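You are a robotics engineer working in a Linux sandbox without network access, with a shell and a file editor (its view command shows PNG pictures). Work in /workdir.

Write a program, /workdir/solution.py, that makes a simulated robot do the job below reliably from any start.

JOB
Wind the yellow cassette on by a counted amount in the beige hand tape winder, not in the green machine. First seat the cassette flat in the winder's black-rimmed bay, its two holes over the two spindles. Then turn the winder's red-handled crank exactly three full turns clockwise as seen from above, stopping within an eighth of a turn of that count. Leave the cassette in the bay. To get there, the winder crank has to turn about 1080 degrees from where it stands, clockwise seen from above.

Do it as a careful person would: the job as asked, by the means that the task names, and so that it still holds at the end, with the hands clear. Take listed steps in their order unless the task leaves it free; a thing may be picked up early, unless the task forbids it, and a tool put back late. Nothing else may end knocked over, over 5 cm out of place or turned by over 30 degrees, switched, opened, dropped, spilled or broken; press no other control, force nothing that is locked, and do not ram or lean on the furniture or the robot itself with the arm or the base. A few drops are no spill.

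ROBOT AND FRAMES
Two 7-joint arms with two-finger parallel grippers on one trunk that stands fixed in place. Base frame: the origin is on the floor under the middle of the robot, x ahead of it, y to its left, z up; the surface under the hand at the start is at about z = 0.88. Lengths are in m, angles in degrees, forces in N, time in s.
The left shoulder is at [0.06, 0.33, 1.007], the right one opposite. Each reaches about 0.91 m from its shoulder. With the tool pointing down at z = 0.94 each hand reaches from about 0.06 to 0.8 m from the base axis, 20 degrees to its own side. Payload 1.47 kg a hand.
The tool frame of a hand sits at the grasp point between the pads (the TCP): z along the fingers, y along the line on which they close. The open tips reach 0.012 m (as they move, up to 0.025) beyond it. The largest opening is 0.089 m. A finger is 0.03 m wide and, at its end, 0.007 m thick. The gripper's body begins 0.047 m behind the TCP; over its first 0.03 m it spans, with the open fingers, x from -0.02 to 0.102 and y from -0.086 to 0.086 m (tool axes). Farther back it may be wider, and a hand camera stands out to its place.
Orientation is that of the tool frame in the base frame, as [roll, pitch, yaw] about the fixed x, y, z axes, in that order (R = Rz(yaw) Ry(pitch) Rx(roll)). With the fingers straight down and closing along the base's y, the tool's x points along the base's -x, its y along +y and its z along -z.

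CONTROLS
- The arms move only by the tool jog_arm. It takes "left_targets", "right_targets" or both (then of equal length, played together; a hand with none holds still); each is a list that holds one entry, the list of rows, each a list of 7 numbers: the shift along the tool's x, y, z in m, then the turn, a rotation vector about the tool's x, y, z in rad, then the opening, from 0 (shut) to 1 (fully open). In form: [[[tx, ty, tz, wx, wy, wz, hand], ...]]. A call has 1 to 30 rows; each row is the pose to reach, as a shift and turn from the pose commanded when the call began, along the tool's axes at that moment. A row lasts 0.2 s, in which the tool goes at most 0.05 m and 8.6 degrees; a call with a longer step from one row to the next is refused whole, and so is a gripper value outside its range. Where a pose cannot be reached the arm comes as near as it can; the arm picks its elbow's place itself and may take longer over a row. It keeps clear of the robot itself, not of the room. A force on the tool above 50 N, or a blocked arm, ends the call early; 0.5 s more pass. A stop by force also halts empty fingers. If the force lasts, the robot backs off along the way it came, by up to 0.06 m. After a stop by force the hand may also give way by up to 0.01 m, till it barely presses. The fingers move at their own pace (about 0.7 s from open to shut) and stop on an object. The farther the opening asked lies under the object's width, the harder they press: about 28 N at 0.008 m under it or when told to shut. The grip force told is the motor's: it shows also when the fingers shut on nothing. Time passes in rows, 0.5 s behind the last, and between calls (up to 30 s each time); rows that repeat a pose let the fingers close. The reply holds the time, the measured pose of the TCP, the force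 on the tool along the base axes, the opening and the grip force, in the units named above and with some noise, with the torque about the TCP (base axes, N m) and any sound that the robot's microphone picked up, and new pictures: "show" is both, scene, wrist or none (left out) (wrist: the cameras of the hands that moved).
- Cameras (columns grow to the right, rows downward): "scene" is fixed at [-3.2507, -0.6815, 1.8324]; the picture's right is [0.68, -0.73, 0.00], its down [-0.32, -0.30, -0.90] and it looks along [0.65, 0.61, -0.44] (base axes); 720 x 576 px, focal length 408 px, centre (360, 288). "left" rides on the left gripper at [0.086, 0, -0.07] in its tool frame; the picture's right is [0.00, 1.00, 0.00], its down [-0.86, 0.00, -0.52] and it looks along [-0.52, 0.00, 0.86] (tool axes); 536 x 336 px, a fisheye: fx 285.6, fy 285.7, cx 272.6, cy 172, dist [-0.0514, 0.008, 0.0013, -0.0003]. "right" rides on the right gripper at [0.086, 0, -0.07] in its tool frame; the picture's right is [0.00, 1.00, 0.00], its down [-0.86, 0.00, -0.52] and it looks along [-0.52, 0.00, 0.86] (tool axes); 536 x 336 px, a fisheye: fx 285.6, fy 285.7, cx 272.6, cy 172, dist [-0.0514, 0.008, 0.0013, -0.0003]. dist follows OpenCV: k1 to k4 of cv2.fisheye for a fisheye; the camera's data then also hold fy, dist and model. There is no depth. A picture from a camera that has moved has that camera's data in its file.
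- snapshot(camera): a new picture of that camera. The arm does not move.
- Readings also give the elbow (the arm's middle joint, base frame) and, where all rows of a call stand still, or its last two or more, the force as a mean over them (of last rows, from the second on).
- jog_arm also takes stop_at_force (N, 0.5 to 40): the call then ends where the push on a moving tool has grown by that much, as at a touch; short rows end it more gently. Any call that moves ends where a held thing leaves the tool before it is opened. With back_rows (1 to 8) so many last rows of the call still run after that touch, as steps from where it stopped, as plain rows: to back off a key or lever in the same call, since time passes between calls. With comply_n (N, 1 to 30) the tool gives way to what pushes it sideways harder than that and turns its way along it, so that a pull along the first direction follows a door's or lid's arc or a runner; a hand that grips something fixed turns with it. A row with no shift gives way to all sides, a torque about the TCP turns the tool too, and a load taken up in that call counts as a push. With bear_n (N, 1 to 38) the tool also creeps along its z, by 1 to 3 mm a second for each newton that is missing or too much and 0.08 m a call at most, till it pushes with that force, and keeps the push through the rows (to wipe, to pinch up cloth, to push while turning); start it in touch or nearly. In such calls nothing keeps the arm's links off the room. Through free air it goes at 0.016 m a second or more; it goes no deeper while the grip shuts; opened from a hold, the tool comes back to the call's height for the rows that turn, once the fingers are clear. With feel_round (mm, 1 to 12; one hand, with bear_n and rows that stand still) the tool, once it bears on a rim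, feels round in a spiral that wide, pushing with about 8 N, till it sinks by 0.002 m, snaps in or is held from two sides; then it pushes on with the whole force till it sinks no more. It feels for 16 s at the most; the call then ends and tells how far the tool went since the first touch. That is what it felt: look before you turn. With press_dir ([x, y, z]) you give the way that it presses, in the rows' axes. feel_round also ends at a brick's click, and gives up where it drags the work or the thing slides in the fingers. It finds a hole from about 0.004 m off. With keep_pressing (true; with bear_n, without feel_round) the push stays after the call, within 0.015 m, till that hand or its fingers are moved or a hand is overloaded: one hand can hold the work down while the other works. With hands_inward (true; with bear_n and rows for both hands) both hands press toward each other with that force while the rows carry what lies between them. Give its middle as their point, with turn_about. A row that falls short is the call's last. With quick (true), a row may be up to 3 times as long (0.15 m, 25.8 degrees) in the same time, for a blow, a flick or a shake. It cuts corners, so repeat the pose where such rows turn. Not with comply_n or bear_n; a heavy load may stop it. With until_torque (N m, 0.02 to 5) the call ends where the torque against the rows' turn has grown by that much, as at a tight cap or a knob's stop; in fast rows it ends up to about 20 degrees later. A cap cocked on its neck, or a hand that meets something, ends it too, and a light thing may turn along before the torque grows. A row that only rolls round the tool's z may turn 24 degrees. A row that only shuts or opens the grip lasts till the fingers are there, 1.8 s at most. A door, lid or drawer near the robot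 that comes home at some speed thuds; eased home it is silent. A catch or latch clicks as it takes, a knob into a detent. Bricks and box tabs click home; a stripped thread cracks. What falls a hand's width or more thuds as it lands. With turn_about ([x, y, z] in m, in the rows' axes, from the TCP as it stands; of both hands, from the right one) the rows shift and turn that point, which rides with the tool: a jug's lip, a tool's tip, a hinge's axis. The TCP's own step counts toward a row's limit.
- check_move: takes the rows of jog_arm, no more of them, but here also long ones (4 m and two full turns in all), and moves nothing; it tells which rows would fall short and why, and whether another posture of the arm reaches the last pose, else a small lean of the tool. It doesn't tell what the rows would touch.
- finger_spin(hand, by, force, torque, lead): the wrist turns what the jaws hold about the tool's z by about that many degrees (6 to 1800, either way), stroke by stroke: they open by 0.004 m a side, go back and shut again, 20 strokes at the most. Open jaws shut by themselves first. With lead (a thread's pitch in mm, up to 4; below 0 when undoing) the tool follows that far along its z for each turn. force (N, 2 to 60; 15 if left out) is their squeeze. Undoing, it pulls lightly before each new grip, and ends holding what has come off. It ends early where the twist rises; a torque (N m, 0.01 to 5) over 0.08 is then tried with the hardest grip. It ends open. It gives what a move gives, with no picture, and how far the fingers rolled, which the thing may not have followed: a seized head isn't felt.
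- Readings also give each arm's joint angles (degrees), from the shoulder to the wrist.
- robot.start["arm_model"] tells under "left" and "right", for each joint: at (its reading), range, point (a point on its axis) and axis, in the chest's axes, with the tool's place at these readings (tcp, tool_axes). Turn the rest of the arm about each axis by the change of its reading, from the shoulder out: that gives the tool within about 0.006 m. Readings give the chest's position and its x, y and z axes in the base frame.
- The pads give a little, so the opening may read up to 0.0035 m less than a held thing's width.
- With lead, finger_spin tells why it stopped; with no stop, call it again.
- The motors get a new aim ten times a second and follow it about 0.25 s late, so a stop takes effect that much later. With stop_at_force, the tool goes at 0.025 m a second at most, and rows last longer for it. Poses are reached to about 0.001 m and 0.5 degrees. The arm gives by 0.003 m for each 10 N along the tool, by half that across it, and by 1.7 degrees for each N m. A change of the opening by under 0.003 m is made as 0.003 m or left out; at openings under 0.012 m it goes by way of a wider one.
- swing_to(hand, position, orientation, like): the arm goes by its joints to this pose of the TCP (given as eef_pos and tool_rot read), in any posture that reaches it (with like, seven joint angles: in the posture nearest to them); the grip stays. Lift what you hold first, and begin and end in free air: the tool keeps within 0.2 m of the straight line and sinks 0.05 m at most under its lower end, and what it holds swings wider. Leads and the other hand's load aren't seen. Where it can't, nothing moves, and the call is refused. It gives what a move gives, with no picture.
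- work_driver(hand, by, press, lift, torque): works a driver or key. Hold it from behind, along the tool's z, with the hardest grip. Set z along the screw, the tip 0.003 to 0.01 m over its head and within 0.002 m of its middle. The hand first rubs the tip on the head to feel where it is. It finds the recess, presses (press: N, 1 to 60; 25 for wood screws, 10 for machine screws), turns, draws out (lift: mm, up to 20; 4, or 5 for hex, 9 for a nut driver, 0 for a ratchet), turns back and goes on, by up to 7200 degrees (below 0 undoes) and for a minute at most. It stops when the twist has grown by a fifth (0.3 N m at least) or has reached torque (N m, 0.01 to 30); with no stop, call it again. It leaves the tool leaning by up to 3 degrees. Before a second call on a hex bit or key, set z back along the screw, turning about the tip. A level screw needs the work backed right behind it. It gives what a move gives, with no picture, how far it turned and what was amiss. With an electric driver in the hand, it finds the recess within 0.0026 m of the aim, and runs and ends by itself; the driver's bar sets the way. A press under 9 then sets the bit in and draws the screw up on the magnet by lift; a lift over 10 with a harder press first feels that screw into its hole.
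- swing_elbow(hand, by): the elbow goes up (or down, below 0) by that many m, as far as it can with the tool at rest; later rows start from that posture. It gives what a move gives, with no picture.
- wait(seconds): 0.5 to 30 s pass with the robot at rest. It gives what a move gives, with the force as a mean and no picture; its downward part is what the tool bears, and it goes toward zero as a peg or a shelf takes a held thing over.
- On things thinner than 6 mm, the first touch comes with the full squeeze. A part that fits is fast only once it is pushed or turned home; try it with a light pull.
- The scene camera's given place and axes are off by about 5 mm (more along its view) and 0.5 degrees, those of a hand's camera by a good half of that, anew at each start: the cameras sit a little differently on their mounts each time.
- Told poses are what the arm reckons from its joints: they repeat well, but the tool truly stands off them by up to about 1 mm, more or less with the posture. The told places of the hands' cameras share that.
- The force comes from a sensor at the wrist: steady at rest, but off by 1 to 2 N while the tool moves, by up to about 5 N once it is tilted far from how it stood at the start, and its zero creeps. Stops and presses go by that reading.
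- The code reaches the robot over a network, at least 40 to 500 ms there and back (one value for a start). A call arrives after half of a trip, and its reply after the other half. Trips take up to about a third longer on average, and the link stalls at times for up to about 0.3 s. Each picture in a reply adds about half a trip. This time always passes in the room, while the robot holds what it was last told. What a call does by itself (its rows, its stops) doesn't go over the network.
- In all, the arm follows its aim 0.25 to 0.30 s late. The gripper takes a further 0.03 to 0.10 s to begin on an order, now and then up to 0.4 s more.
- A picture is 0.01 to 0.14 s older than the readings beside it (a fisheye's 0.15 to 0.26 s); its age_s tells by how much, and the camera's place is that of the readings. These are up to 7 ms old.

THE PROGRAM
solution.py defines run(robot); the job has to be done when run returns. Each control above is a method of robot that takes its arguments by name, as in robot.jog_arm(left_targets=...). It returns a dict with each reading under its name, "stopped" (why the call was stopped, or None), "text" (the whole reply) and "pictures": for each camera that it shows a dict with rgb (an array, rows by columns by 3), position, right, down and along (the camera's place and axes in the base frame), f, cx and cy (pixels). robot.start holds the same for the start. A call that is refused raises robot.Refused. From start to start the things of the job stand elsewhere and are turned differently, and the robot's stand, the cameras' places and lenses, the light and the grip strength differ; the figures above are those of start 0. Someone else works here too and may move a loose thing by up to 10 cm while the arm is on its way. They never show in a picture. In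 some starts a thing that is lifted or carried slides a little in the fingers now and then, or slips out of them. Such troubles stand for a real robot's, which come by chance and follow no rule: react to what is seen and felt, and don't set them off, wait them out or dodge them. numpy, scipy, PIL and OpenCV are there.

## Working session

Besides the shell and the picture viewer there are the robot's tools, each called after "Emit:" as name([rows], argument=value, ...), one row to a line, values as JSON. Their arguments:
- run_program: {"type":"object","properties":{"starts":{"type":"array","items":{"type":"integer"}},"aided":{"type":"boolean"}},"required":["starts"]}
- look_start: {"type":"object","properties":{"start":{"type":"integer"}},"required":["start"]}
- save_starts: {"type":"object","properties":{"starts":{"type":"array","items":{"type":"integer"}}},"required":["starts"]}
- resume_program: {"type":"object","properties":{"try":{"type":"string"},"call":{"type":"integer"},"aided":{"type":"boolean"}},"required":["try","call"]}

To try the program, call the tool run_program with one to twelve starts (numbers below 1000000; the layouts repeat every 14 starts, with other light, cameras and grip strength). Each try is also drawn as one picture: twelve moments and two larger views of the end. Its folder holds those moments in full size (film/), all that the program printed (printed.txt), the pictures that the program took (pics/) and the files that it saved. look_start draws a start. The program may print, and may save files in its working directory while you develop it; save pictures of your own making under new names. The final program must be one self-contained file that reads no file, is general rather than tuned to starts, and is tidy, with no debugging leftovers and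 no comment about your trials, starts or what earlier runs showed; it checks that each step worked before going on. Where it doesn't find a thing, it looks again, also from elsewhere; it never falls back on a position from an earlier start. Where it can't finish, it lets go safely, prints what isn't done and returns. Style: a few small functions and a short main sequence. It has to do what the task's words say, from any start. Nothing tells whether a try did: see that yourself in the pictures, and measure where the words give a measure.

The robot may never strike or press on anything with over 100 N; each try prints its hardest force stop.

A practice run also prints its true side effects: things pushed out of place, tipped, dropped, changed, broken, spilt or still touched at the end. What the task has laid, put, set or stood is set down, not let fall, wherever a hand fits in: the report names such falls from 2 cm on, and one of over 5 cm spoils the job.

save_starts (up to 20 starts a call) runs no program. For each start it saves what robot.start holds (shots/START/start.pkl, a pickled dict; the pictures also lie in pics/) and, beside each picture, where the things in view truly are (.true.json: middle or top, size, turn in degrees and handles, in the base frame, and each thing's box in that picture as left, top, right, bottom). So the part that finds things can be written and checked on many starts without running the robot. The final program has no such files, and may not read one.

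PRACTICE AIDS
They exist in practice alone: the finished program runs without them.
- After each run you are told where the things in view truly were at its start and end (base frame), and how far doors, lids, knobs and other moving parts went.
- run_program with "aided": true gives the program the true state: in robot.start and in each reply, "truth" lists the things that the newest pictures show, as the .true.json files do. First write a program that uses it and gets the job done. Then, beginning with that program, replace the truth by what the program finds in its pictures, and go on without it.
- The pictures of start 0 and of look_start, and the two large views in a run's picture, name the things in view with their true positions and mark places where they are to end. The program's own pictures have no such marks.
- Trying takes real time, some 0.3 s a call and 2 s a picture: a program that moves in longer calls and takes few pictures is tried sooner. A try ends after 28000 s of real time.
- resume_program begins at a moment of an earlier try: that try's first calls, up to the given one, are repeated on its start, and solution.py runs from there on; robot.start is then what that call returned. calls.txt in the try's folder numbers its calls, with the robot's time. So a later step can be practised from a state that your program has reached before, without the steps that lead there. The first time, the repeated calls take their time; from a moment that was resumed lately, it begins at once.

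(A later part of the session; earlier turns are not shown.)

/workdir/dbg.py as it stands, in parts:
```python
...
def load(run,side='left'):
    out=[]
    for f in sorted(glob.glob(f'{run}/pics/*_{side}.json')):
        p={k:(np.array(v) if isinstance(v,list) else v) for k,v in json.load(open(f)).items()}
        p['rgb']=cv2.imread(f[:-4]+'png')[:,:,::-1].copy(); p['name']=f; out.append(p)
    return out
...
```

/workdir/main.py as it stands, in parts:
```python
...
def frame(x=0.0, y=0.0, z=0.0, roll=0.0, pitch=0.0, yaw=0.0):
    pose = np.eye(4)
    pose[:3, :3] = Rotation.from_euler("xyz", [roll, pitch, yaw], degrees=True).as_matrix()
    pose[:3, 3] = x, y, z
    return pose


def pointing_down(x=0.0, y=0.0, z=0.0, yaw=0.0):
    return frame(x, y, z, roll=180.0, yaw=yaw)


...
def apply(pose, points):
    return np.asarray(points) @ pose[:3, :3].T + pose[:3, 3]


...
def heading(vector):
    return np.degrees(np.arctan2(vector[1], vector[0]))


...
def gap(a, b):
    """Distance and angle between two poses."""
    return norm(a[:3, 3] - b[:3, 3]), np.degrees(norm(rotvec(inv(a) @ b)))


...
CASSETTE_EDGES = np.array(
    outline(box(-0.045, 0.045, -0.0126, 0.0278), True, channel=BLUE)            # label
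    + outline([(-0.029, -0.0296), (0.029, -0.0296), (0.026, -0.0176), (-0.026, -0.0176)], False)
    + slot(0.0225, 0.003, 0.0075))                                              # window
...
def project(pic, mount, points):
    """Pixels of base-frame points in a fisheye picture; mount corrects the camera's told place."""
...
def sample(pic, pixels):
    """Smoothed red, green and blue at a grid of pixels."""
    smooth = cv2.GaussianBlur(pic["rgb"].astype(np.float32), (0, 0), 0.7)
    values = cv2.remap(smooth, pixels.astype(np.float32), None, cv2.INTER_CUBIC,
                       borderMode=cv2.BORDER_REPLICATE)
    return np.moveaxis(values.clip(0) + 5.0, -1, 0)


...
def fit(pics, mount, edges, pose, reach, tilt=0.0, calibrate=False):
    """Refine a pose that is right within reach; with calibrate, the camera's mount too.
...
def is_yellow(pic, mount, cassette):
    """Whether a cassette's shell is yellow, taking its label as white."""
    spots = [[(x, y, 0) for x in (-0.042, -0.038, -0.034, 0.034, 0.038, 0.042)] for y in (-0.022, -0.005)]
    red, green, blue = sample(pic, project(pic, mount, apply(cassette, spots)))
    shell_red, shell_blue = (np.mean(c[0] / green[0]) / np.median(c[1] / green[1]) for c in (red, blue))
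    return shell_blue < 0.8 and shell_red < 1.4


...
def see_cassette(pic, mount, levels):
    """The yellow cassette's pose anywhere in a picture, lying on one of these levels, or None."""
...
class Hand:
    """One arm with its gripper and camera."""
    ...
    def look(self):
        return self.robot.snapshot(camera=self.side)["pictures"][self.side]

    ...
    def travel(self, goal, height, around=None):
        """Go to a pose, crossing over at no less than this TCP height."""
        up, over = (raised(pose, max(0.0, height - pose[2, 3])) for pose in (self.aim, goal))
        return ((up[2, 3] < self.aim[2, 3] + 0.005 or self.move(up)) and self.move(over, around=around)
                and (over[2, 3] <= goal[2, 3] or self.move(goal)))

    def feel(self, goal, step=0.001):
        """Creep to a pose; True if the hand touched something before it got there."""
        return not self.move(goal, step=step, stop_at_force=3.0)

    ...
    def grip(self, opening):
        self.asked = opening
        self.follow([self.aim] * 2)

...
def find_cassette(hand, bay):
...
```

```bash
cd /workdir && ls runs/028_start144 runs/028_start144/pics runs/028_start144/film; cat dbg.py
```

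```text
runs/028_start144:
calls.txt
film
film.png
pics
printed.txt
solution.py

runs/028_start144/film:
00_0s.png
01_25s.png
02_59s.png
03_82s.png
04_102s.png
05_122s.png
06_156s.png
07_187s.png
08_223s.png
09_269s.png
10_332s.png
11_373s.png

runs/028_start144/pics:
000_left.json
000_left.png
000_right.json
000_right.png
000_scene.json
000_scene.png
004_left.json
004_left.png
006_left.json
006_left.png
009_left.json
009_left.png
020_left.json
020_left.png
023_left.json
023_left.png
026_left.json
026_left.png
029_left.json
029_left.png
035_left.json
035_left.png
038_left.json
038_left.png
041_left.json
041_left.png
046_left.json
046_left.png
049_left.json
049_left.png
057_left.json
057_left.png
059_left.json
059_left.png
064_left.json
064_left.png
067_left.json
067_left.png
076_left.json
076_left.png
078_left.json
078_left.png
083_left.json
083_left.png
085_left.json
085_left.png
092_left.json
092_left.png
095_left.json
095_left.png
099_left.json
099_left.png
102_left.json
102_left.png
109_left.json
109_left.png
111_left.json
111_left.png
116_left.json
116_left.png
118_left.json
118_left.png
125_left.json
125_left.png
127_left.json
127_left.png
132_left.json
132_left.png
134_left.json
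134_left.png
140_left.json
140_left.png
147_left.json
147_left.png
149_left.json
149_left.png
160_left.json
160_left.png
171_left.json
171_left.png
181_left.json
181_left.png
191_left.json
191_left.png
201_left.json
201_left.png
210_left.json
210_left.png
214_left.json
214_left.png
import json,glob,re,sys
from solution import *
def load(run,side='left'):
    out=[]
    for f in sorted(glob.glob(f'{run}/pics/*_{side}.json')):
        p={k:(np.array(v) if isinstance(v,list) else v) for k,v in json.load(open(f)).items()}
        p['rgb']=cv2.imread(f[:-4]+'png')[:,:,::-1].copy(); p['name']=f; out.append(p)
    return out
def mount_of(run):
    l=[l for l in open(f'{run}/log.txt') if l.startswith('bay')][0]
    v=[[float(x) for x in g.replace(',',' ').split()] for g in re.findall(r'\[([^\]]*)\]',l.split('mount')[1])]
    return frame(*v[0],*v[1])
def overlay(pic,m,edges,pose,reach,k=2,crop=True):
    im=cv2.resize(pic['rgb'],None,fx=k,fy=k,interpolation=cv2.INTER_CUBIC)
    uv=project(pic,m,apply(pose,np.c_[edges[:,:2],np.zeros(len(edges))]))
    for p in uv: cv2.circle(im,tuple(np.rint((p+.5)*k-.5).astype(int)),1,(0,255,255),-1)
    for p in match_edges(pic,m,edges,pose,reach)[1]: cv2.circle(im,tuple(np.rint((p+.5)*k-.5).astype(int)),1,(255,0,0),-1)
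    if crop:
        c=(uv.mean(0)*k).astype(int); im=cv2.getRectSubPix(im,(500,420),tuple(map(float,c)))
    return im
```

View /workdir/runs/028_start144/film.png

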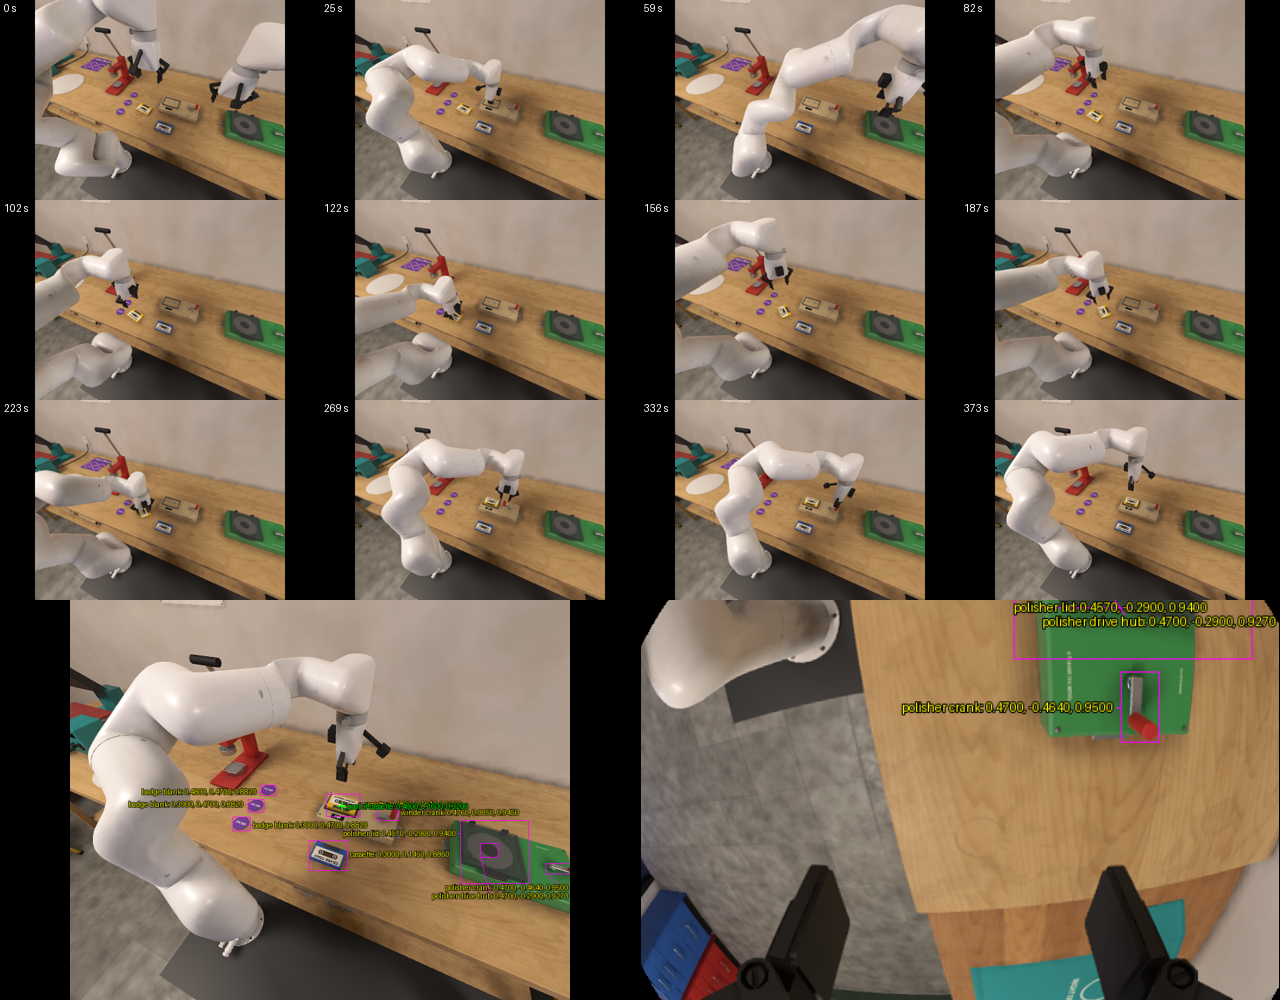

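```bash
cd /workdir && python3 - <<'E'
import cv2,glob,numpy as np
fs=sorted(glob.glob('runs/028_start144/pics/*_left.png'))[7:36]
ims=[]
for f in fs:
    im=cv2.resize(cv2.imread(f),(375,235)); cv2.putText(im,f[-12:-9],(4,18),0,0.6,(0,0,255),2); ims.append(im)
while len(ims)%5: ims.append(np.zeros_like(ims[0]))
cv2.imwrite('m144.png',np.vstack([np.hstack(ims[i:i+5]) for i in range(0,len(ims),5)]))
E
```

```text
(no output)
```

View /workdir/m144.png

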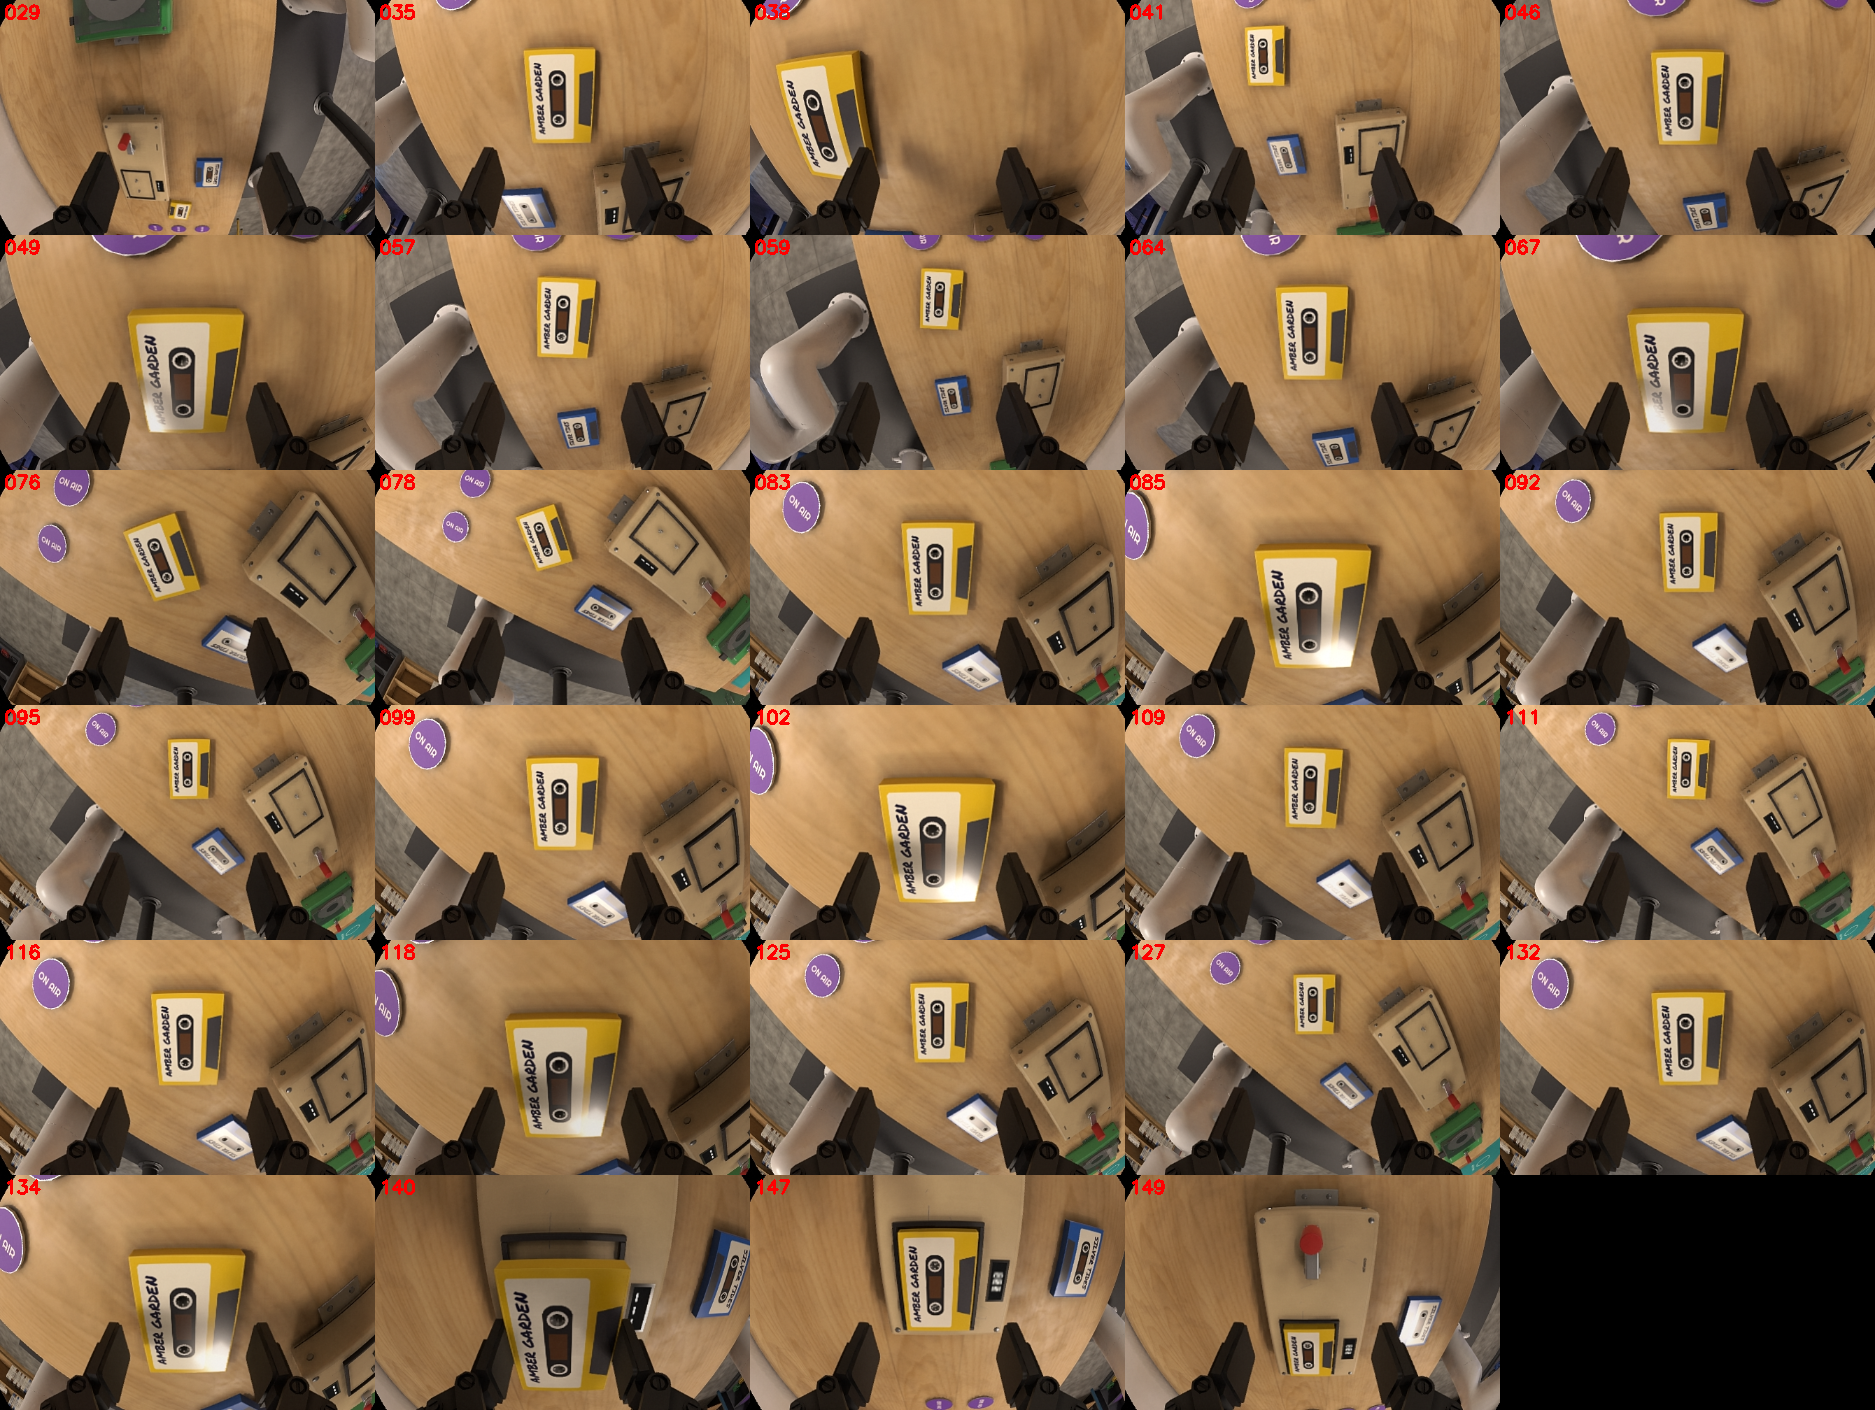

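```bash
cd /workdir && python3 - <<'E'
import cv2,glob,numpy as np
fs=sorted(glob.glob('runs/028_start144/pics/*_left.png'))[4:8]
ims=[]
for f in fs:
    im=cv2.imread(f); cv2.putText(im,f[-12:-9],(4,18),0,0.6,(0,0,255),2); ims.append(im)
a=np.vstack([np.hstack(ims[:2]),np.hstack(ims[2:])])
b=np.hstack([cv2.resize(cv2.imread('runs/028_start144/film/'+n),(536,429)) for n in ('05_122s.png','08_223s.png')])
cv2.imwrite('m144b.png',np.vstack([a,b]))
E
grep -n DEBUG main.py | cut -c1-260; cat mk.sh; cat strip.py; for s in 141 142; do echo == $s; sed -n 14,80p runs/028_start$s/calls.txt | tr '\n' ';'; echo; done
```

```text
227:            log("share", share)  # DEBUG
273:def log(*words):  # DEBUG
274:    print(*words, file=open("log.txt", "a"))  # DEBUG
277:def show(tag, pose):  # DEBUG
278:    log(tag, None if pose is None else ((pose[:3, 3] * 1e3).round(1).tolist(), Rotation.from_matrix(pose[:3, :3]).as_euler("xyz", degrees=True).round(1).tolist()))  # DEBUG
298:        log("   ", reply["time_s"], reply[self.side + "_eef_pos"], reply[self.side + "_tool_rot"], "F", reply[self.side + "_ft_force"], reply[self.side + "_ft_torque"], "o", self.opening, "J7", self.wrist, "el", reply[self.side + "_elbow"][2], (self.stoppe
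422:    log("bay", raised(bay, error)[:3, 3].round(4), heading(bay[:3, 0]).round(2), "err", round(error, 4), "mount", hand.mount[:3, 3].round(4), np.degrees(rotvec(hand.mount)).round(2))  # DEBUG
429:        show("found", cassette)  # DEBUG
462:        show("close", cassette)  # DEBUG
492:    show("held", None if cassette is None else inv(hand.pose) @ cassette)  # DEBUG
509:        show("down", inv(seat) @ hand.pose @ held)  # DEBUG
526:    show("seated?", None if cassette is None else inv(seat) @ cassette)  # DEBUG
563:        log("crank", angle, end)  # DEBUG
#!/bin/bash
# mk.sh RUN HARNESS "VARS": solution.py = main.py + constants of RUN + harness
cp main.py solution.py
python3 - "$1" >> solution.py <<'PY'
import re,sys
l=[l for l in open(sys.argv[1]+'/log.txt') if l.startswith('bay')][0]
v=[[float(x) for x in g.split()] for g in re.findall(r'\[([^\]]*)\]',l)]
print(f"\nBAY = frame(*{v[0]}, yaw={l.split(']')[1].split()[0]})\nMOUNT = frame(*{v[1]}, *{v[2]})")
PY
echo "$3" >> solution.py; cat $2 >> solution.py
import re
s=''.join(l for l in open('main.py') if '# DEBUG' not in l)
s=re.sub(r'\n{4,}','\n\n\n',s)
s=s.replace('the arm\n\n\n','the arm\n\n')
open('solution.py','w').write(s)
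== 141
14 32.3 s jog_arm;15 33.6 s jog_arm;16 35.1 s jog_arm;17 35.2 s snapshot;18 41.6 s jog_arm;19 41.7 s snapshot;20 44.8 s jog_arm;21 49.2 s jog_arm;22 53.5 s jog_arm;23 54.6 s jog_arm;24 54.7 s snapshot;25 58.9 s jog_arm;26 59.0 s snapshot;27 64.0 s jog_arm;28 65.5 s jog_arm;29 66.8 s jog_arm;30 68.1 s jog_arm;31 69.5 s jog_arm;32 69.7 s snapshot;33 71.6 s jog_arm;34 71.8 s snapshot;35 74.7 s jog_arm;36 76.6 s jog_arm;37 77.6 s jog_arm;38 77.8 s snapshot;39 82.0 s jog_arm;40 82.1 s snapshot;41 87.1 s jog_arm;42 88.6 s jog_arm;43 90.1 s jog_arm;44 93.2 s jog_arm;45 95.9 s jog_arm;46 97.2 s jog_arm;47 98.7 s jog_arm;48 98.8 s snapshot;49 100.8 s jog_arm;50 100.9 s snapshot;51 106.7 s jog_arm;52 110.0 s jog_arm;53 113.0 s jog_arm;54 113.2 s snapshot;55 117.4 s jog_arm;56 117.5 s snapshot;57 122.7 s jog_arm;58 124.2 s jog_arm;59 125.2 s jog_arm;60 126.5 s jog_arm;61 126.7 s snapshot;62 128.1 s jog_arm;63 132.0 s jog_arm;64 133.4 s jog_arm;65 134.7 s jog_arm;66 136.1 s jog_arm;67 136.3 s snapshot;68 138.5 s jog_arm;69 138.6 s snapshot;70 140.2 s jog_arm;71 141.4 s jog_arm;72 142.7 s jog_arm;73 144.2 s jog_arm;74 147.6 s jog_arm;75 150.7 s jog_arm;76 152.0 s jog_arm;77 153.3 s jog_arm;78 153.4 s snapshot;79 156.8 s jog_arm;80 160.0 s jog_arm;
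== 142
14 32.4 s jog_arm;15 33.9 s jog_arm;16 34.1 s snapshot;17 41.8 s jog_arm;18 42.0 s snapshot;19 49.9 s jog_arm;20 50.1 s snapshot;21 53.4 s jog_arm;22 56.0 s jog_arm;23 57.1 s jog_arm;24 57.3 s snapshot;25 61.8 s jog_arm;26 62.0 s snapshot;27 67.0 s jog_arm;28 68.9 s jog_arm;29 70.5 s jog_arm;30 74.1 s jog_arm;31 75.4 s jog_arm;32 77.0 s jog_arm;33 77.2 s snapshot;34 79.2 s jog_arm;35 79.4 s snapshot;36 82.5 s jog_arm;37 84.0 s jog_arm;38 84.2 s snapshot;39 88.5 s jog_arm;40 88.7 s snapshot;41 93.7 s jog_arm;42 95.6 s jog_arm;43 96.7 s jog_arm;44 98.2 s jog_arm;45 98.5 s snapshot;46 100.0 s jog_arm;47 103.9 s jog_arm;48 105.4 s jog_arm;49 106.7 s jog_arm;50 108.2 s jog_arm;51 108.5 s snapshot;52 110.7 s jog_arm;53 110.9 s snapshot;54 112.6 s jog_arm;55 113.9 s jog_arm;56 115.3 s jog_arm;57 117.4 s jog_arm;58 120.8 s jog_arm;59 124.0 s jog_arm;60 125.4 s jog_arm;61 126.7 s jog_arm;62 127.0 s snapshot;63 130.4 s jog_arm;64 133.5 s jog_arm;65 134.9 s jog_arm;66 136.7 s jog_arm;67 140.2 s jog_arm;68 143.4 s jog_arm;69 145.1 s jog_arm;70 146.5 s jog_arm;71 146.7 s snapshot;72 150.2 s jog_arm;73 153.5 s jog_arm;74 154.8 s jog_arm;75 156.9 s jog_arm;76 160.3 s jog_arm;77 163.5 s jog_arm;78 164.9 s jog_arm;79 166.2 s jog_arm;80 166.4 s snapshot;
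```

View /workdir/m144b.png

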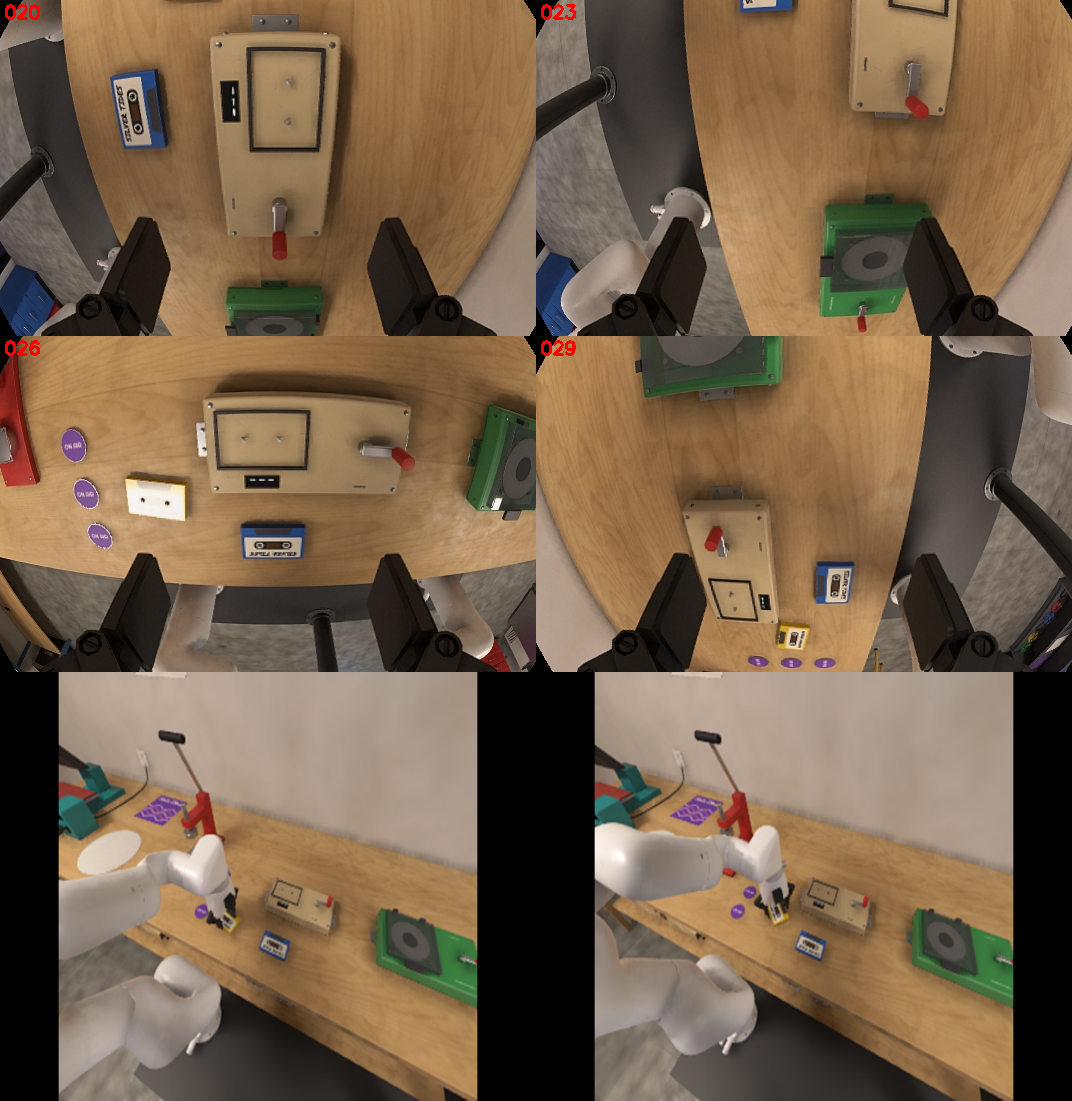

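```bash
cd /workdir && for d in runs/0{0,1,2}*; do if [ -f $d/log.txt ]; then n=$(grep -c -i "left the\|slip\|no longer\|lost" $d/log.txt); echo "$d slips=$n calls=$(wc -l < $d/calls.txt)"; fi; done; grep -h -i -B3 -A2 "left the\|slip\|lost" runs/026*/log.txt | cut -c1-300 | head -80
```

```text
runs/009_start0 slips=2 calls=113
runs/010_start1 slips=0 calls=93
runs/010_start12 slips=0 calls=118
runs/010_start2 slips=0 calls=105
runs/010_start7 slips=0 calls=125
runs/010_start8 slips=1 calls=118
runs/011_start1 slips=0 calls=38
runs/012_start1 slips=0 calls=38
runs/013_start1 slips=0 calls=38
runs/014_start1 slips=0 calls=100
runs/015_start1 slips=0 calls=127
runs/016_start1 slips=0 calls=132
runs/017_start1 slips=0 calls=186
runs/018_start1 slips=0 calls=157
runs/019_start12 slips=1 calls=202
runs/020_start12 slips=1 calls=263
runs/021_start12 slips=0 calls=193
runs/022_start12 slips=0 calls=212
runs/023_start12 slips=0 calls=165
runs/024_start12 slips=2 calls=72
runs/025_start12 slips=0 calls=145
runs/026_start10 slips=0 calls=106
runs/026_start11 slips=0 calls=93
runs/026_start13 slips=0 calls=101
runs/026_start3 slips=0 calls=92
runs/026_start4 slips=0 calls=116
runs/026_start5 slips=1 calls=107
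runs/026_start6 slips=0 calls=94
runs/026_start9 slips=0 calls=92
    50.0 [0.3545, 0.2, 0.9046] [179.0, 0.2, -173.0] F [0.0, 0.0, -0.1] [0.01, 0.0, 0.0] o 0.0759 J7 -105.0 el 1.174  []
    51.8 [0.3545, 0.2, 0.9048] [179.0, 0.2, -173.0] F [0.0, 0.1, 0.3] [0.0, 0.05, -0.01] o 0.0641 J7 -105.0 el 1.1748  []
    53.2 [0.3542, 0.2004, 0.9695] [178.9, 0.2, -173.0] F [0.0, 0.0, -0.3] [0.01, 0.0, -0.01] o 0.0641 J7 -106.7 el 1.182  []
    56.5 [0.5212, 0.1204, 0.9692] [179.7, 0.1, -98.2] F [0.2, -0.1, 0.0] [0.02, 0.03, 0.0] o 0.0552 J7 -50.0 el 1.2531 stopped in row 13 (left hand): the held thing left the tool; the commanded pose is now the []
    57.8 [0.5215, 0.1208, 0.969] [179.6, 0.1, -98.1] F [-0.2, 0.2, -0.2] [-0.03, -0.02, 0.0] o 0.0759 J7 -50.0 el 1.2531  []
    59.2 [0.5207, 0.1203, 1.039] [179.6, 0.1, -98.1] F [-0.1, 0.2, 0.0] [-0.02, -0.02, 0.0] o 0.0759 J7 -52.4 el 1.262  []
```

```bash
cd /workdir && cp solution.py final_v1.py && cat > solution.py <<'E'
def run(robot):
    print(robot.start["text"][:1500])
    r = robot.jog_arm(left_targets=[[[0,0,-0.03*k,0,0,0,0.055/0.089] for k in (0.75,1.5,2.2,2.2)]], show="wrist")
    print(r["text"][:1500])
E
```

```text
(no output)
```

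Emit:
resume_program(try="028_start144", call=83)

```text
start 144: the program ran to its end; ended at 176 s after 1 calls; force stops 0; side effects: none; picture: runs/029_start144/film.png
truly, at the start (base frame, m): cassette middle [0.381, 0.327, 0.886], turned 82.0 degrees; winder bay top [0.48, 0.16, 0.92], turned -90.0 degrees; winder crank middle [0.475, 0.005, 0.945], turned to 0.0 degrees (shut 0.0, open 360.0); polisher lid middle [0.457, -0.29, 0.94], turned to -0.0 degrees (shut 0.0, open 100.0); polisher drive hub middle [0.47, -0.29, 0.927], turned to 0.0 degrees (shut 0.0, open 360.0); cassette middle [0.3, 0.145, 0.886], turned 90.0 degrees; badge blank middle [0.3, 0.47, 0.882], turned -90.0 degrees; polisher crank middle [0.47, -0.464, 0.95], turned to 0.0 degrees (shut 0.0, open 360.0); badge blank middle [0.39, 0.47, 0.882], turned -90.0 degrees; badge blank middle [0.48, 0.47, 0.882], turned -90.0 degrees
truly, at the end (base frame, m): cassette middle [0.362, 0.313, 0.886], turned 47.0 degrees; winder bay top [0.48, 0.16, 0.92], turned -90.0 degrees; winder crank middle [0.475, 0.005, 0.945], turned to 0.0 degrees (shut 0.0, open 360.0); badge blank middle [0.39, 0.47, 0.882], turned -90.0 degrees; winder spindle middle [0.483, 0.181, 0.924], turned to 0.0 degrees (shut 0.0, open 360.0); badge blank middle [0.3, 0.47, 0.882], turned -90.0 degrees; cassette middle [0.3, 0.145, 0.886], turned 90.0 degrees; badge blank middle [0.48, 0.47, 0.882], turned -90.0 degrees; polisher crank middle [0.47, -0.464, 0.95], turned to 0.0 degrees (shut 0.0, open 360.0); polisher lid middle [0.457, -0.29, 0.94], turned to -0.0 degrees (shut 0.0, open 100.0); polisher drive hub middle [0.47, -0.29, 0.927], turned to 0.0 degrees (shut 0.0, open 360.0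); badge press ram middle [0.515, 0.65, 1.027], slid to -0.0 (shut 0.0, open 0.078)
truly, parts that move: winder crank turns from 0 (shut) to 360 (open) degrees: 0 at the start, 0 to 0 on the way, 0 at the end; polisher lid turns from 0 (shut) to 100 (open) degrees: -0 at the start, -0 to -0 on the way, -0 at the end; polisher drive hub turns from 0 (shut) to 360 (open) degrees: 0 at the start, 0 to 0 on the way, 0 at the end; polisher crank turns from 0 (shut) to 360 (open) degrees: 0 at the start, 0 to 0 on the way, 0 at the end; badge press ram slides from 0 (shut) to 78 (open) mm: -0 at the start, -0 to -0 on the way, -0 at the end; badge press lever turns from 0 (shut) to 60 (open) degrees: -0 at the start, -0 to -0 on the way, -0 at the end; winder spindle turns from 0 (shut) to 360 (open) degrees: 0 at the start, 0 to 0 on the way, 0 at the end
time_s: 174.7
left_eef_pos: [0.363, 0.3161, 0.9043]
left_tool_rot: [179.7, -0.1, 50.4]
left_ft_force: [0.6, -0.3, -0.1]
left_mean force: [0.57, -0.19, -0.14]
left_ft_torque: [0.02, 0.08, 0.03]
left_opening: 0.0635
left_grasp_force: 23.2
left_joint angles: [14.6, -29.8, -11.8, 154.9, -7.1, 54.2, 58.9]
left_elbow: [-0.035, 0.3659, 1.2871]
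right_eef_pos: [0.2997, -0.4617, 1.1796]
right_tool_rot: [-179.9, -0.1, 84.3]
right_ft_force: [0.0, -0.3, 0.1]
right_mean force: [-0.09, -0.24, 0.04]
right_ft_torque: [0.05, 0.0, -0.01]
right_opening: 0.0887
right_grasp_force: 0.0
right_joint angles: [13.8, -39.4, -23.1, 111.3, -14.9, 105.3, -92.8]
right_elbow: [-0.08, -0.3859, 1.264]
left joints allow a turn about the tool's z of: [280.0, -180.0]
chest position: [0.0, -0.0, 1.0071]
chest axes: [[1.0, 0.0, 0.0], [0.0, 1.0, 0.0], [0.0, 0.0, 1.0]]
head pan, tilt: [22.7, 47.0]
time_s: 176.1
left_eef_pos: [0.362, 0.3164, 0.97]
left_tool_rot: [179.7, -0.2, 50.5]
left_ft_force: [0.3, -0.5, -0.5]
left_ft_torque: [0.08, 0.05, 0.02]
left_opening: 0.0548
left_grasp_force: 0.1
left_joint angles: [14.2, -34.6, -10.1, 147.0, -6.1, 67.0, 58.7]
left_elbow: [-0.0581, 0.3687, 1.2771]
right_eef_pos: [0.2997, -0.4617, 1.1796]
right_tool_rot: [-179.9, -0.1, 84.3]
right_ft_force: [0.0, 0.0, 0.2]
right_ft_torque: [0.01, -0.01, 0.0]
right_opening: 0.0887
right_grasp_force: 0.1
right_joint angles: [13.8, -39.4, -23.1, 111.3, -14.9, 105.3, -92.8]
right_elbow: [-0.08, -0.3859, 1.264]
left joints allow a turn about the tool's z of: [300.0, -190.0]
chest position: [0.0, -0.0, 1.0071]
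chest axes: [[1.0, 0.0, 0.0], [0.0, 1.0, 0.0], [0.0, 0.0, 1.0]]
head pan, tilt: [22.7, 47.0]
stopped in row 4 (left hand): the held thing left the tool; the commanded pose is now the measured one
```

```bash
cd /workdir && cp final_v1.py solution.py && cat > glare_scan.py <<'E'
from dbg import *
import glob
# direction (from camera) of saturated patches on the yellow cassette in every saved close picture
for run in ['runs/028_start144']:
    for pic in load(run)[4:34]:
        c=see_cassette(pic,np.eye(4),(0.88,))
        if c is None: print(pic['name'],None); continue
        x,y=np.meshgrid(np.linspace(-.048,.048,49),np.linspace(-.03,.03,31))
        P=apply(c,np.dstack([x,y,0*x])); r,g,b=sample(pic,project(pic,np.eye(4),P))
        share=fit([pic],np.eye(4),CASSETTE_EDGES,c,0.002,tilt=3.0)[2]
        m=b>245
        if m.sum()>5:
            d=P[m].mean(0)-pic['position']; print(pic['name'][-12:],'share %.2f'%share,'sat %.2f'%m.mean(),'at',P[m].mean(0).round(3),'head %.0f'%heading(d),'zen %.0f'%np.degrees(np.arctan2(norm(d[:2]),-d[2])),'dist %.3f'%norm(d))
        else: print(pic['name'][-12:],'share %.2f'%share)
E
python3 glare_scan.py; python3 -c "
import json;print(json.load(open('/workdir/runs/028_start144/pics/026_left.json')))"; cat harness.py | head -40
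```

```text
runs/028_start144/pics/020_left.json None
runs/028_start144/pics/023_left.json None
runs/028_start144/pics/026_left.json None
29_left.json share 1.00
35_left.json share 0.99
38_left.json share 0.91
41_left.json share 1.00
46_left.json share 0.99
49_left.json share 0.90
57_left.json share 1.00
59_left.json share 1.00
64_left.json share 0.99
67_left.json share 0.83
76_left.json share 1.00
78_left.json share 1.00
83_left.json share 1.00
85_left.json share 0.81 sat 0.07 at [0.352 0.28  0.892] head -122 zen 51 dist 0.157
92_left.json share 1.00
95_left.json share 1.00
99_left.json share 1.00
02_left.json share 0.81 sat 0.08 at [0.353 0.282 0.892] head -123 zen 50 dist 0.156
09_left.json share 1.00
11_left.json share 1.00
16_left.json share 1.00
18_left.json share 0.77
25_left.json share 1.00
27_left.json share 1.00
32_left.json share 1.00
34_left.json share 0.79
runs/028_start144/pics/140_left.json None
{'position': [0.5866, 0.1512, 1.2487], 'right': [0.0031, -1.0, 0.0015], 'down': [-0.8557, -0.0018, 0.5174], 'along': [-0.5174, -0.003, -0.8557], 'f': 285.6, 'cx': 272.6, 'cy': 172.0, 'fy': 285.7, 'dist': [-0.0514, 0.008, 0.0013, -0.0003], 'model': 'fisheye', 'age_s': 0.227}


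def truth(robot, bay):
    for t in robot.snapshot(camera="left").get("truth", []):
        if t["name"] == "cassette":
            log("TRUE", t["centre"], t["yaw"], "tilt", t["tilt"], "bay", (apply(inv(bay), t["centre"]) * 1e3).round())


def run(robot):
    hand = Hand(robot, "left")
    hand.mount = MOUNT
    bay = BAY
    for dx, dy, dyaw in DROPS:
        while True:
            held = pick(hand, bay)
            goal = bay @ frame(dx, dy, 0.037, yaw=dyaw) @ inv(held)
            if abs(hand.wrist_at(goal)) > 150:
                goal = bay @ frame(dx, dy, 0.037, yaw=dyaw + 180) @ inv(held)
            if hand.travel(goal, goal[2, 3], around=apply(bay, PIVOT)):
                break
            set_down(hand)
        log("DROP", dx, dy, dyaw)
        hand.let_go(0.08, 0.07)
        truth(robot, bay)
    seat_cassette(hand, bay)
    truth(robot, bay)
```

```bash
cd /workdir && cp final_v1.py solution.py && cat >> solution.py <<'E'


def run(robot):
    hand = Hand(robot, "left")
    hand.grip(0.076)
    c = np.array([0.48, 0.16, 0.934])
    for h, z, d in ((139, 37, 0.13), (139, 37, 0.175), (139, 37, 0.2), (139, 37, 0.28), (128, 40, 0.13), (128, 40, 0.175),
                    (-125, 51, 0.16), (-125, 51, 0.2), (-130, 50, 0.16), (-130, 50, 0.2)):
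        hr, zr = np.radians([h, z])
        cam = c - d * np.array([np.sin(zr) * np.cos(hr), np.sin(zr) * np.sin(hr), -np.cos(zr)])
        tcp = cam + 0.086 * np.array([np.cos(hr), np.sin(hr), 0]) - [0, 0, 0.07]
        ok = hand.travel(pointing_down(*tcp, h + 180), 1.03)
        hand.look()
        print(h, z, d, ok)
E
```

```text
(no output)
```

Emit:
resume_program(try="028_start144", call=120)

```text
start 144: the program ran to its end; ended at 292 s after 39 calls; force stops 0; side effects: none; picture: runs/030_start144/film.png
truly, at the start (base frame, m): cassette middle [0.381, 0.327, 0.886], turned 82.0 degrees; winder bay top [0.48, 0.16, 0.92], turned -90.0 degrees; winder crank middle [0.475, 0.005, 0.945], turned to 0.0 degrees (shut 0.0, open 360.0); polisher lid middle [0.457, -0.29, 0.94], turned to -0.0 degrees (shut 0.0, open 100.0); polisher drive hub middle [0.47, -0.29, 0.927], turned to 0.0 degrees (shut 0.0, open 360.0); cassette middle [0.3, 0.145, 0.886], turned 90.0 degrees; badge blank middle [0.3, 0.47, 0.882], turned -90.0 degrees; polisher crank middle [0.47, -0.464, 0.95], turned to 0.0 degrees (shut 0.0, open 360.0); badge blank middle [0.39, 0.47, 0.882], turned -90.0 degrees; badge blank middle [0.48, 0.47, 0.882], turned -90.0 degrees
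truly, at the end (base frame, m): cassette middle [0.363, 0.314, 0.886], turned 49.0 degrees; winder bay top [0.48, 0.16, 0.92], turned -90.0 degrees; winder crank middle [0.475, 0.005, 0.945], turned to 0.0 degrees (shut 0.0, open 360.0); winder spindle middle [0.483, 0.181, 0.924], turned to 0.0 degrees (shut 0.0, open 360.0); cassette middle [0.3, 0.145, 0.886], turned 90.0 degrees; badge blank middle [0.48, 0.47, 0.882], turned -90.0 degrees; polisher crank middle [0.47, -0.464, 0.95], turned to 0.0 degrees (shut 0.0, open 360.0); badge blank middle [0.39, 0.47, 0.882], turned -90.0 degrees; polisher lid middle [0.457, -0.29, 0.94], turned to -0.0 degrees (shut 0.0, open 100.0); polisher drive hub middle [0.47, -0.29, 0.927], turned to 0.0 degrees (shut 0.0, open 360.0); badge blank middle [0.3, 0.47, 0.882], turned -90.0 degrees; badge press ram middle [0.515, 0.65, 1.027], slid to -0.0 (shut 0.0, open 0.078)
truly, parts that move: winder crank turns from 0 (shut) to 360 (open) degrees: 0 at the start, 0 to 0 on the way, 0 at the end; polisher lid turns from 0 (shut) to 100 (open) degrees: -0 at the start, -0 to -0 on the way, -0 at the end; polisher drive hub turns from 0 (shut) to 360 (open) degrees: 0 at the start, 0 to 0 on the way, 0 at the end; polisher crank turns from 0 (shut) to 360 (open) degrees: 0 at the start, 0 to 0 on the way, 0 at the end; winder spindle turns from 0 (shut) to 360 (open) degrees: 0 at the start, 0 to 0 on the way, 0 at the end; badge press ram slides from 0 (shut) to 78 (open) mm: -0 at the start, -0 to -0 on the way, -0 at the end; badge press lever turns from 0 (shut) to 60 (open) degrees: -0 at the start, -0 to -0 on the way, -0 at the end
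139 37 0.13 True
139 37 0.175 True
139 37 0.2 True
139 37 0.28 True
128 40 0.13 True
128 40 0.175 True
-125 51 0.16 True
-125 51 0.2 True
-130 50 0.16 True
-130 50 0.2 True
```

```bash
cd /workdir && cp final_v1.py solution.py && cat >> solution.py <<'E'


def run(robot):
    hand = Hand(robot, "left")
    hand.grip(0.076)
    bay = frame(0.48, 0.16, 0.92, yaw=-90)
    cas = find_cassette(hand, bay)
    c = cas[:3, 3].copy(); c[2] = 0.892
    print(c, heading(cas[:3, 0]))
    for h, z, d in ((139, 37, 0.28), (139, 37, 0.2), (139, 37, 0.175), (139, 37, 0.14),
                    (-123, 51, 0.2), (-123, 51, 0.17)):
        hr, zr = np.radians([h, z])
        cam = c - d * np.array([np.sin(zr) * np.cos(hr), np.sin(zr) * np.sin(hr), -np.cos(zr)])
        tcp = cam + 0.086 * np.array([np.cos(hr), np.sin(hr), 0]) - [0, 0, 0.07]
        ok = hand.travel(pointing_down(*tcp, h + 180), 1.03) if tcp[2] > 1.0 else (hand.travel(pointing_down(*tcp[:2], 1.03, h + 180), 1.03) and not hand.feel(pointing_down(*tcp, h + 180), 0.005))
        hand.look()
        print(h, z, d, ok, tcp)
E
```

```text
(no output)
```

Emit:
resume_program(try="028_start144", call=44)

```text
start 144: the program ran to its end; ended at 151 s after 24 calls; force stops 0; side effects: none; picture: runs/031_start144/film.png
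truly, at the start (base frame, m): cassette middle [0.381, 0.327, 0.886], turned 82.0 degrees; winder bay top [0.48, 0.16, 0.92], turned -90.0 degrees; winder crank middle [0.475, 0.005, 0.945], turned to 0.0 degrees (shut 0.0, open 360.0); polisher lid middle [0.457, -0.29, 0.94], turned to -0.0 degrees (shut 0.0, open 100.0); polisher drive hub middle [0.47, -0.29, 0.927], turned to 0.0 degrees (shut 0.0, open 360.0); cassette middle [0.3, 0.145, 0.886], turned 90.0 degrees; badge blank middle [0.3, 0.47, 0.882], turned -90.0 degrees; polisher crank middle [0.47, -0.464, 0.95], turned to 0.0 degrees (shut 0.0, open 360.0); badge blank middle [0.39, 0.47, 0.882], turned -90.0 degrees; badge blank middle [0.48, 0.47, 0.882], turned -90.0 degrees
truly, at the end (base frame, m): cassette middle [0.31, 0.356, 0.886], turned 77.0 degrees; winder bay top [0.48, 0.16, 0.92], turned -90.0 degrees; winder crank middle [0.475, 0.005, 0.945], turned to 0.0 degrees (shut 0.0, open 360.0); badge blank middle [0.3, 0.47, 0.882], turned -90.0 degrees; badge blank middle [0.39, 0.47, 0.882], turned -90.0 degrees; badge blank middle [0.48, 0.47, 0.882], turned -90.0 degrees; cassette middle [0.3, 0.145, 0.886], turned 90.0 degrees; winder spindle middle [0.483, 0.181, 0.924], turned to 0.0 degrees (shut 0.0, open 360.0); polisher crank middle [0.47, -0.464, 0.95], turned to 0.0 degrees (shut 0.0, open 360.0); badge press ram middle [0.515, 0.65, 1.027], slid to -0.0 (shut 0.0, open 0.078); polisher lid middle [0.457, -0.29, 0.94], turned to -0.0 degrees (shut 0.0, open 100.0); polisher drive hub middle [0.47, -0.29, 0.927], turned to 0.0 degrees (shut 0.0, open 360.0)
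truly, parts that move: winder crank turns from 0 (shut) to 360 (open) degrees: 0 at the start, 0 to 0 on the way, 0 at the end; polisher lid turns from 0 (shut) to 100 (open) degrees: -0 at the start, -0 to -0 on the way, -0 at the end; polisher drive hub turns from 0 (shut) to 360 (open) degrees: 0 at the start, 0 to 0 on the way, 0 at the end; polisher crank turns from 0 (shut) to 360 (open) degrees: 0 at the start, 0 to 0 on the way, 0 at the end; badge press ram slides from 0 (shut) to 78 (open) mm: -0 at the start, -0 to -0 on the way, -0 at the end; badge press lever turns from 0 (shut) to 60 (open) degrees: -0 at the start, -0 to -0 on the way, -0 at the end; winder spindle turns from 0 (shut) to 360 (open) degrees: 0 at the start, 0 to 0 on the way, 0 at the end
[0.30827012 0.36065004 0.892     ] 76.0646183042843
139 37 0.28 True [0.37053985 0.30651979 1.04561794]
139 37 0.2 True [0.33420421 0.33810588 0.9817271 ]
139 37 0.175 True [0.32284932 0.34797654 0.96176121]
139 37 0.14 True [0.30695247 0.36179545 0.93380897]
-123 51 0.2 True [0.34608397 0.41887826 0.94786408]
-123 51 0.17 True [0.33338605 0.39932518 0.92898447]
```

```bash
cd /workdir && cp final_v1.py solution.py && python3 - <<'E'
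from dbg import *
pics=load('runs/031_start144')[-6:]
g=frame(0.310,0.356,0.892,yaw=77)
ims=[]
for p in pics:
    res=[fit([p],np.eye(4),CASSETTE_EDGES,fit([p],np.eye(4),CASSETTE_EDGES,g,r,t)[0],0.002,tilt=3.0) for r,t in ((.004,1),(.008,5))]
    pose,_,share=max(res,key=lambda r:r[2])
    print(p['name'],round(share,2),is_yellow(p,np.eye(4),pose),pose[:3,3].round(4),np.round(gap(g,pose),4))
    ims.append(p['rgb'][:,:,::-1])
cv2.imwrite('m_gl.png',np.vstack([np.hstack(ims[:3]),np.hstack(ims[3:])]))
E
```

```text
runs/031_start144/pics/064_left.json 0.71 True [0.3191 0.3546 0.8992] [0.0117 4.5051]
runs/031_start144/pics/067_left.json 0.79 True [0.3173 0.3548 0.8979] [0.0094 4.279 ]
runs/031_start144/pics/072_left.json 0.79 True [0.317  0.3548 0.8974] [0.0089 3.8358]
runs/031_start144/pics/077_left.json 0.87 True [0.3143 0.3556 0.8931] [0.0045 1.0115]
runs/031_start144/pics/083_left.json 0.59 False [0.311  0.3602 0.8933] [0.0045 1.688 ]
runs/031_start144/pics/088_left.json 0.65 True [0.3106 0.3603 0.8925] [0.0043 0.5682]
```

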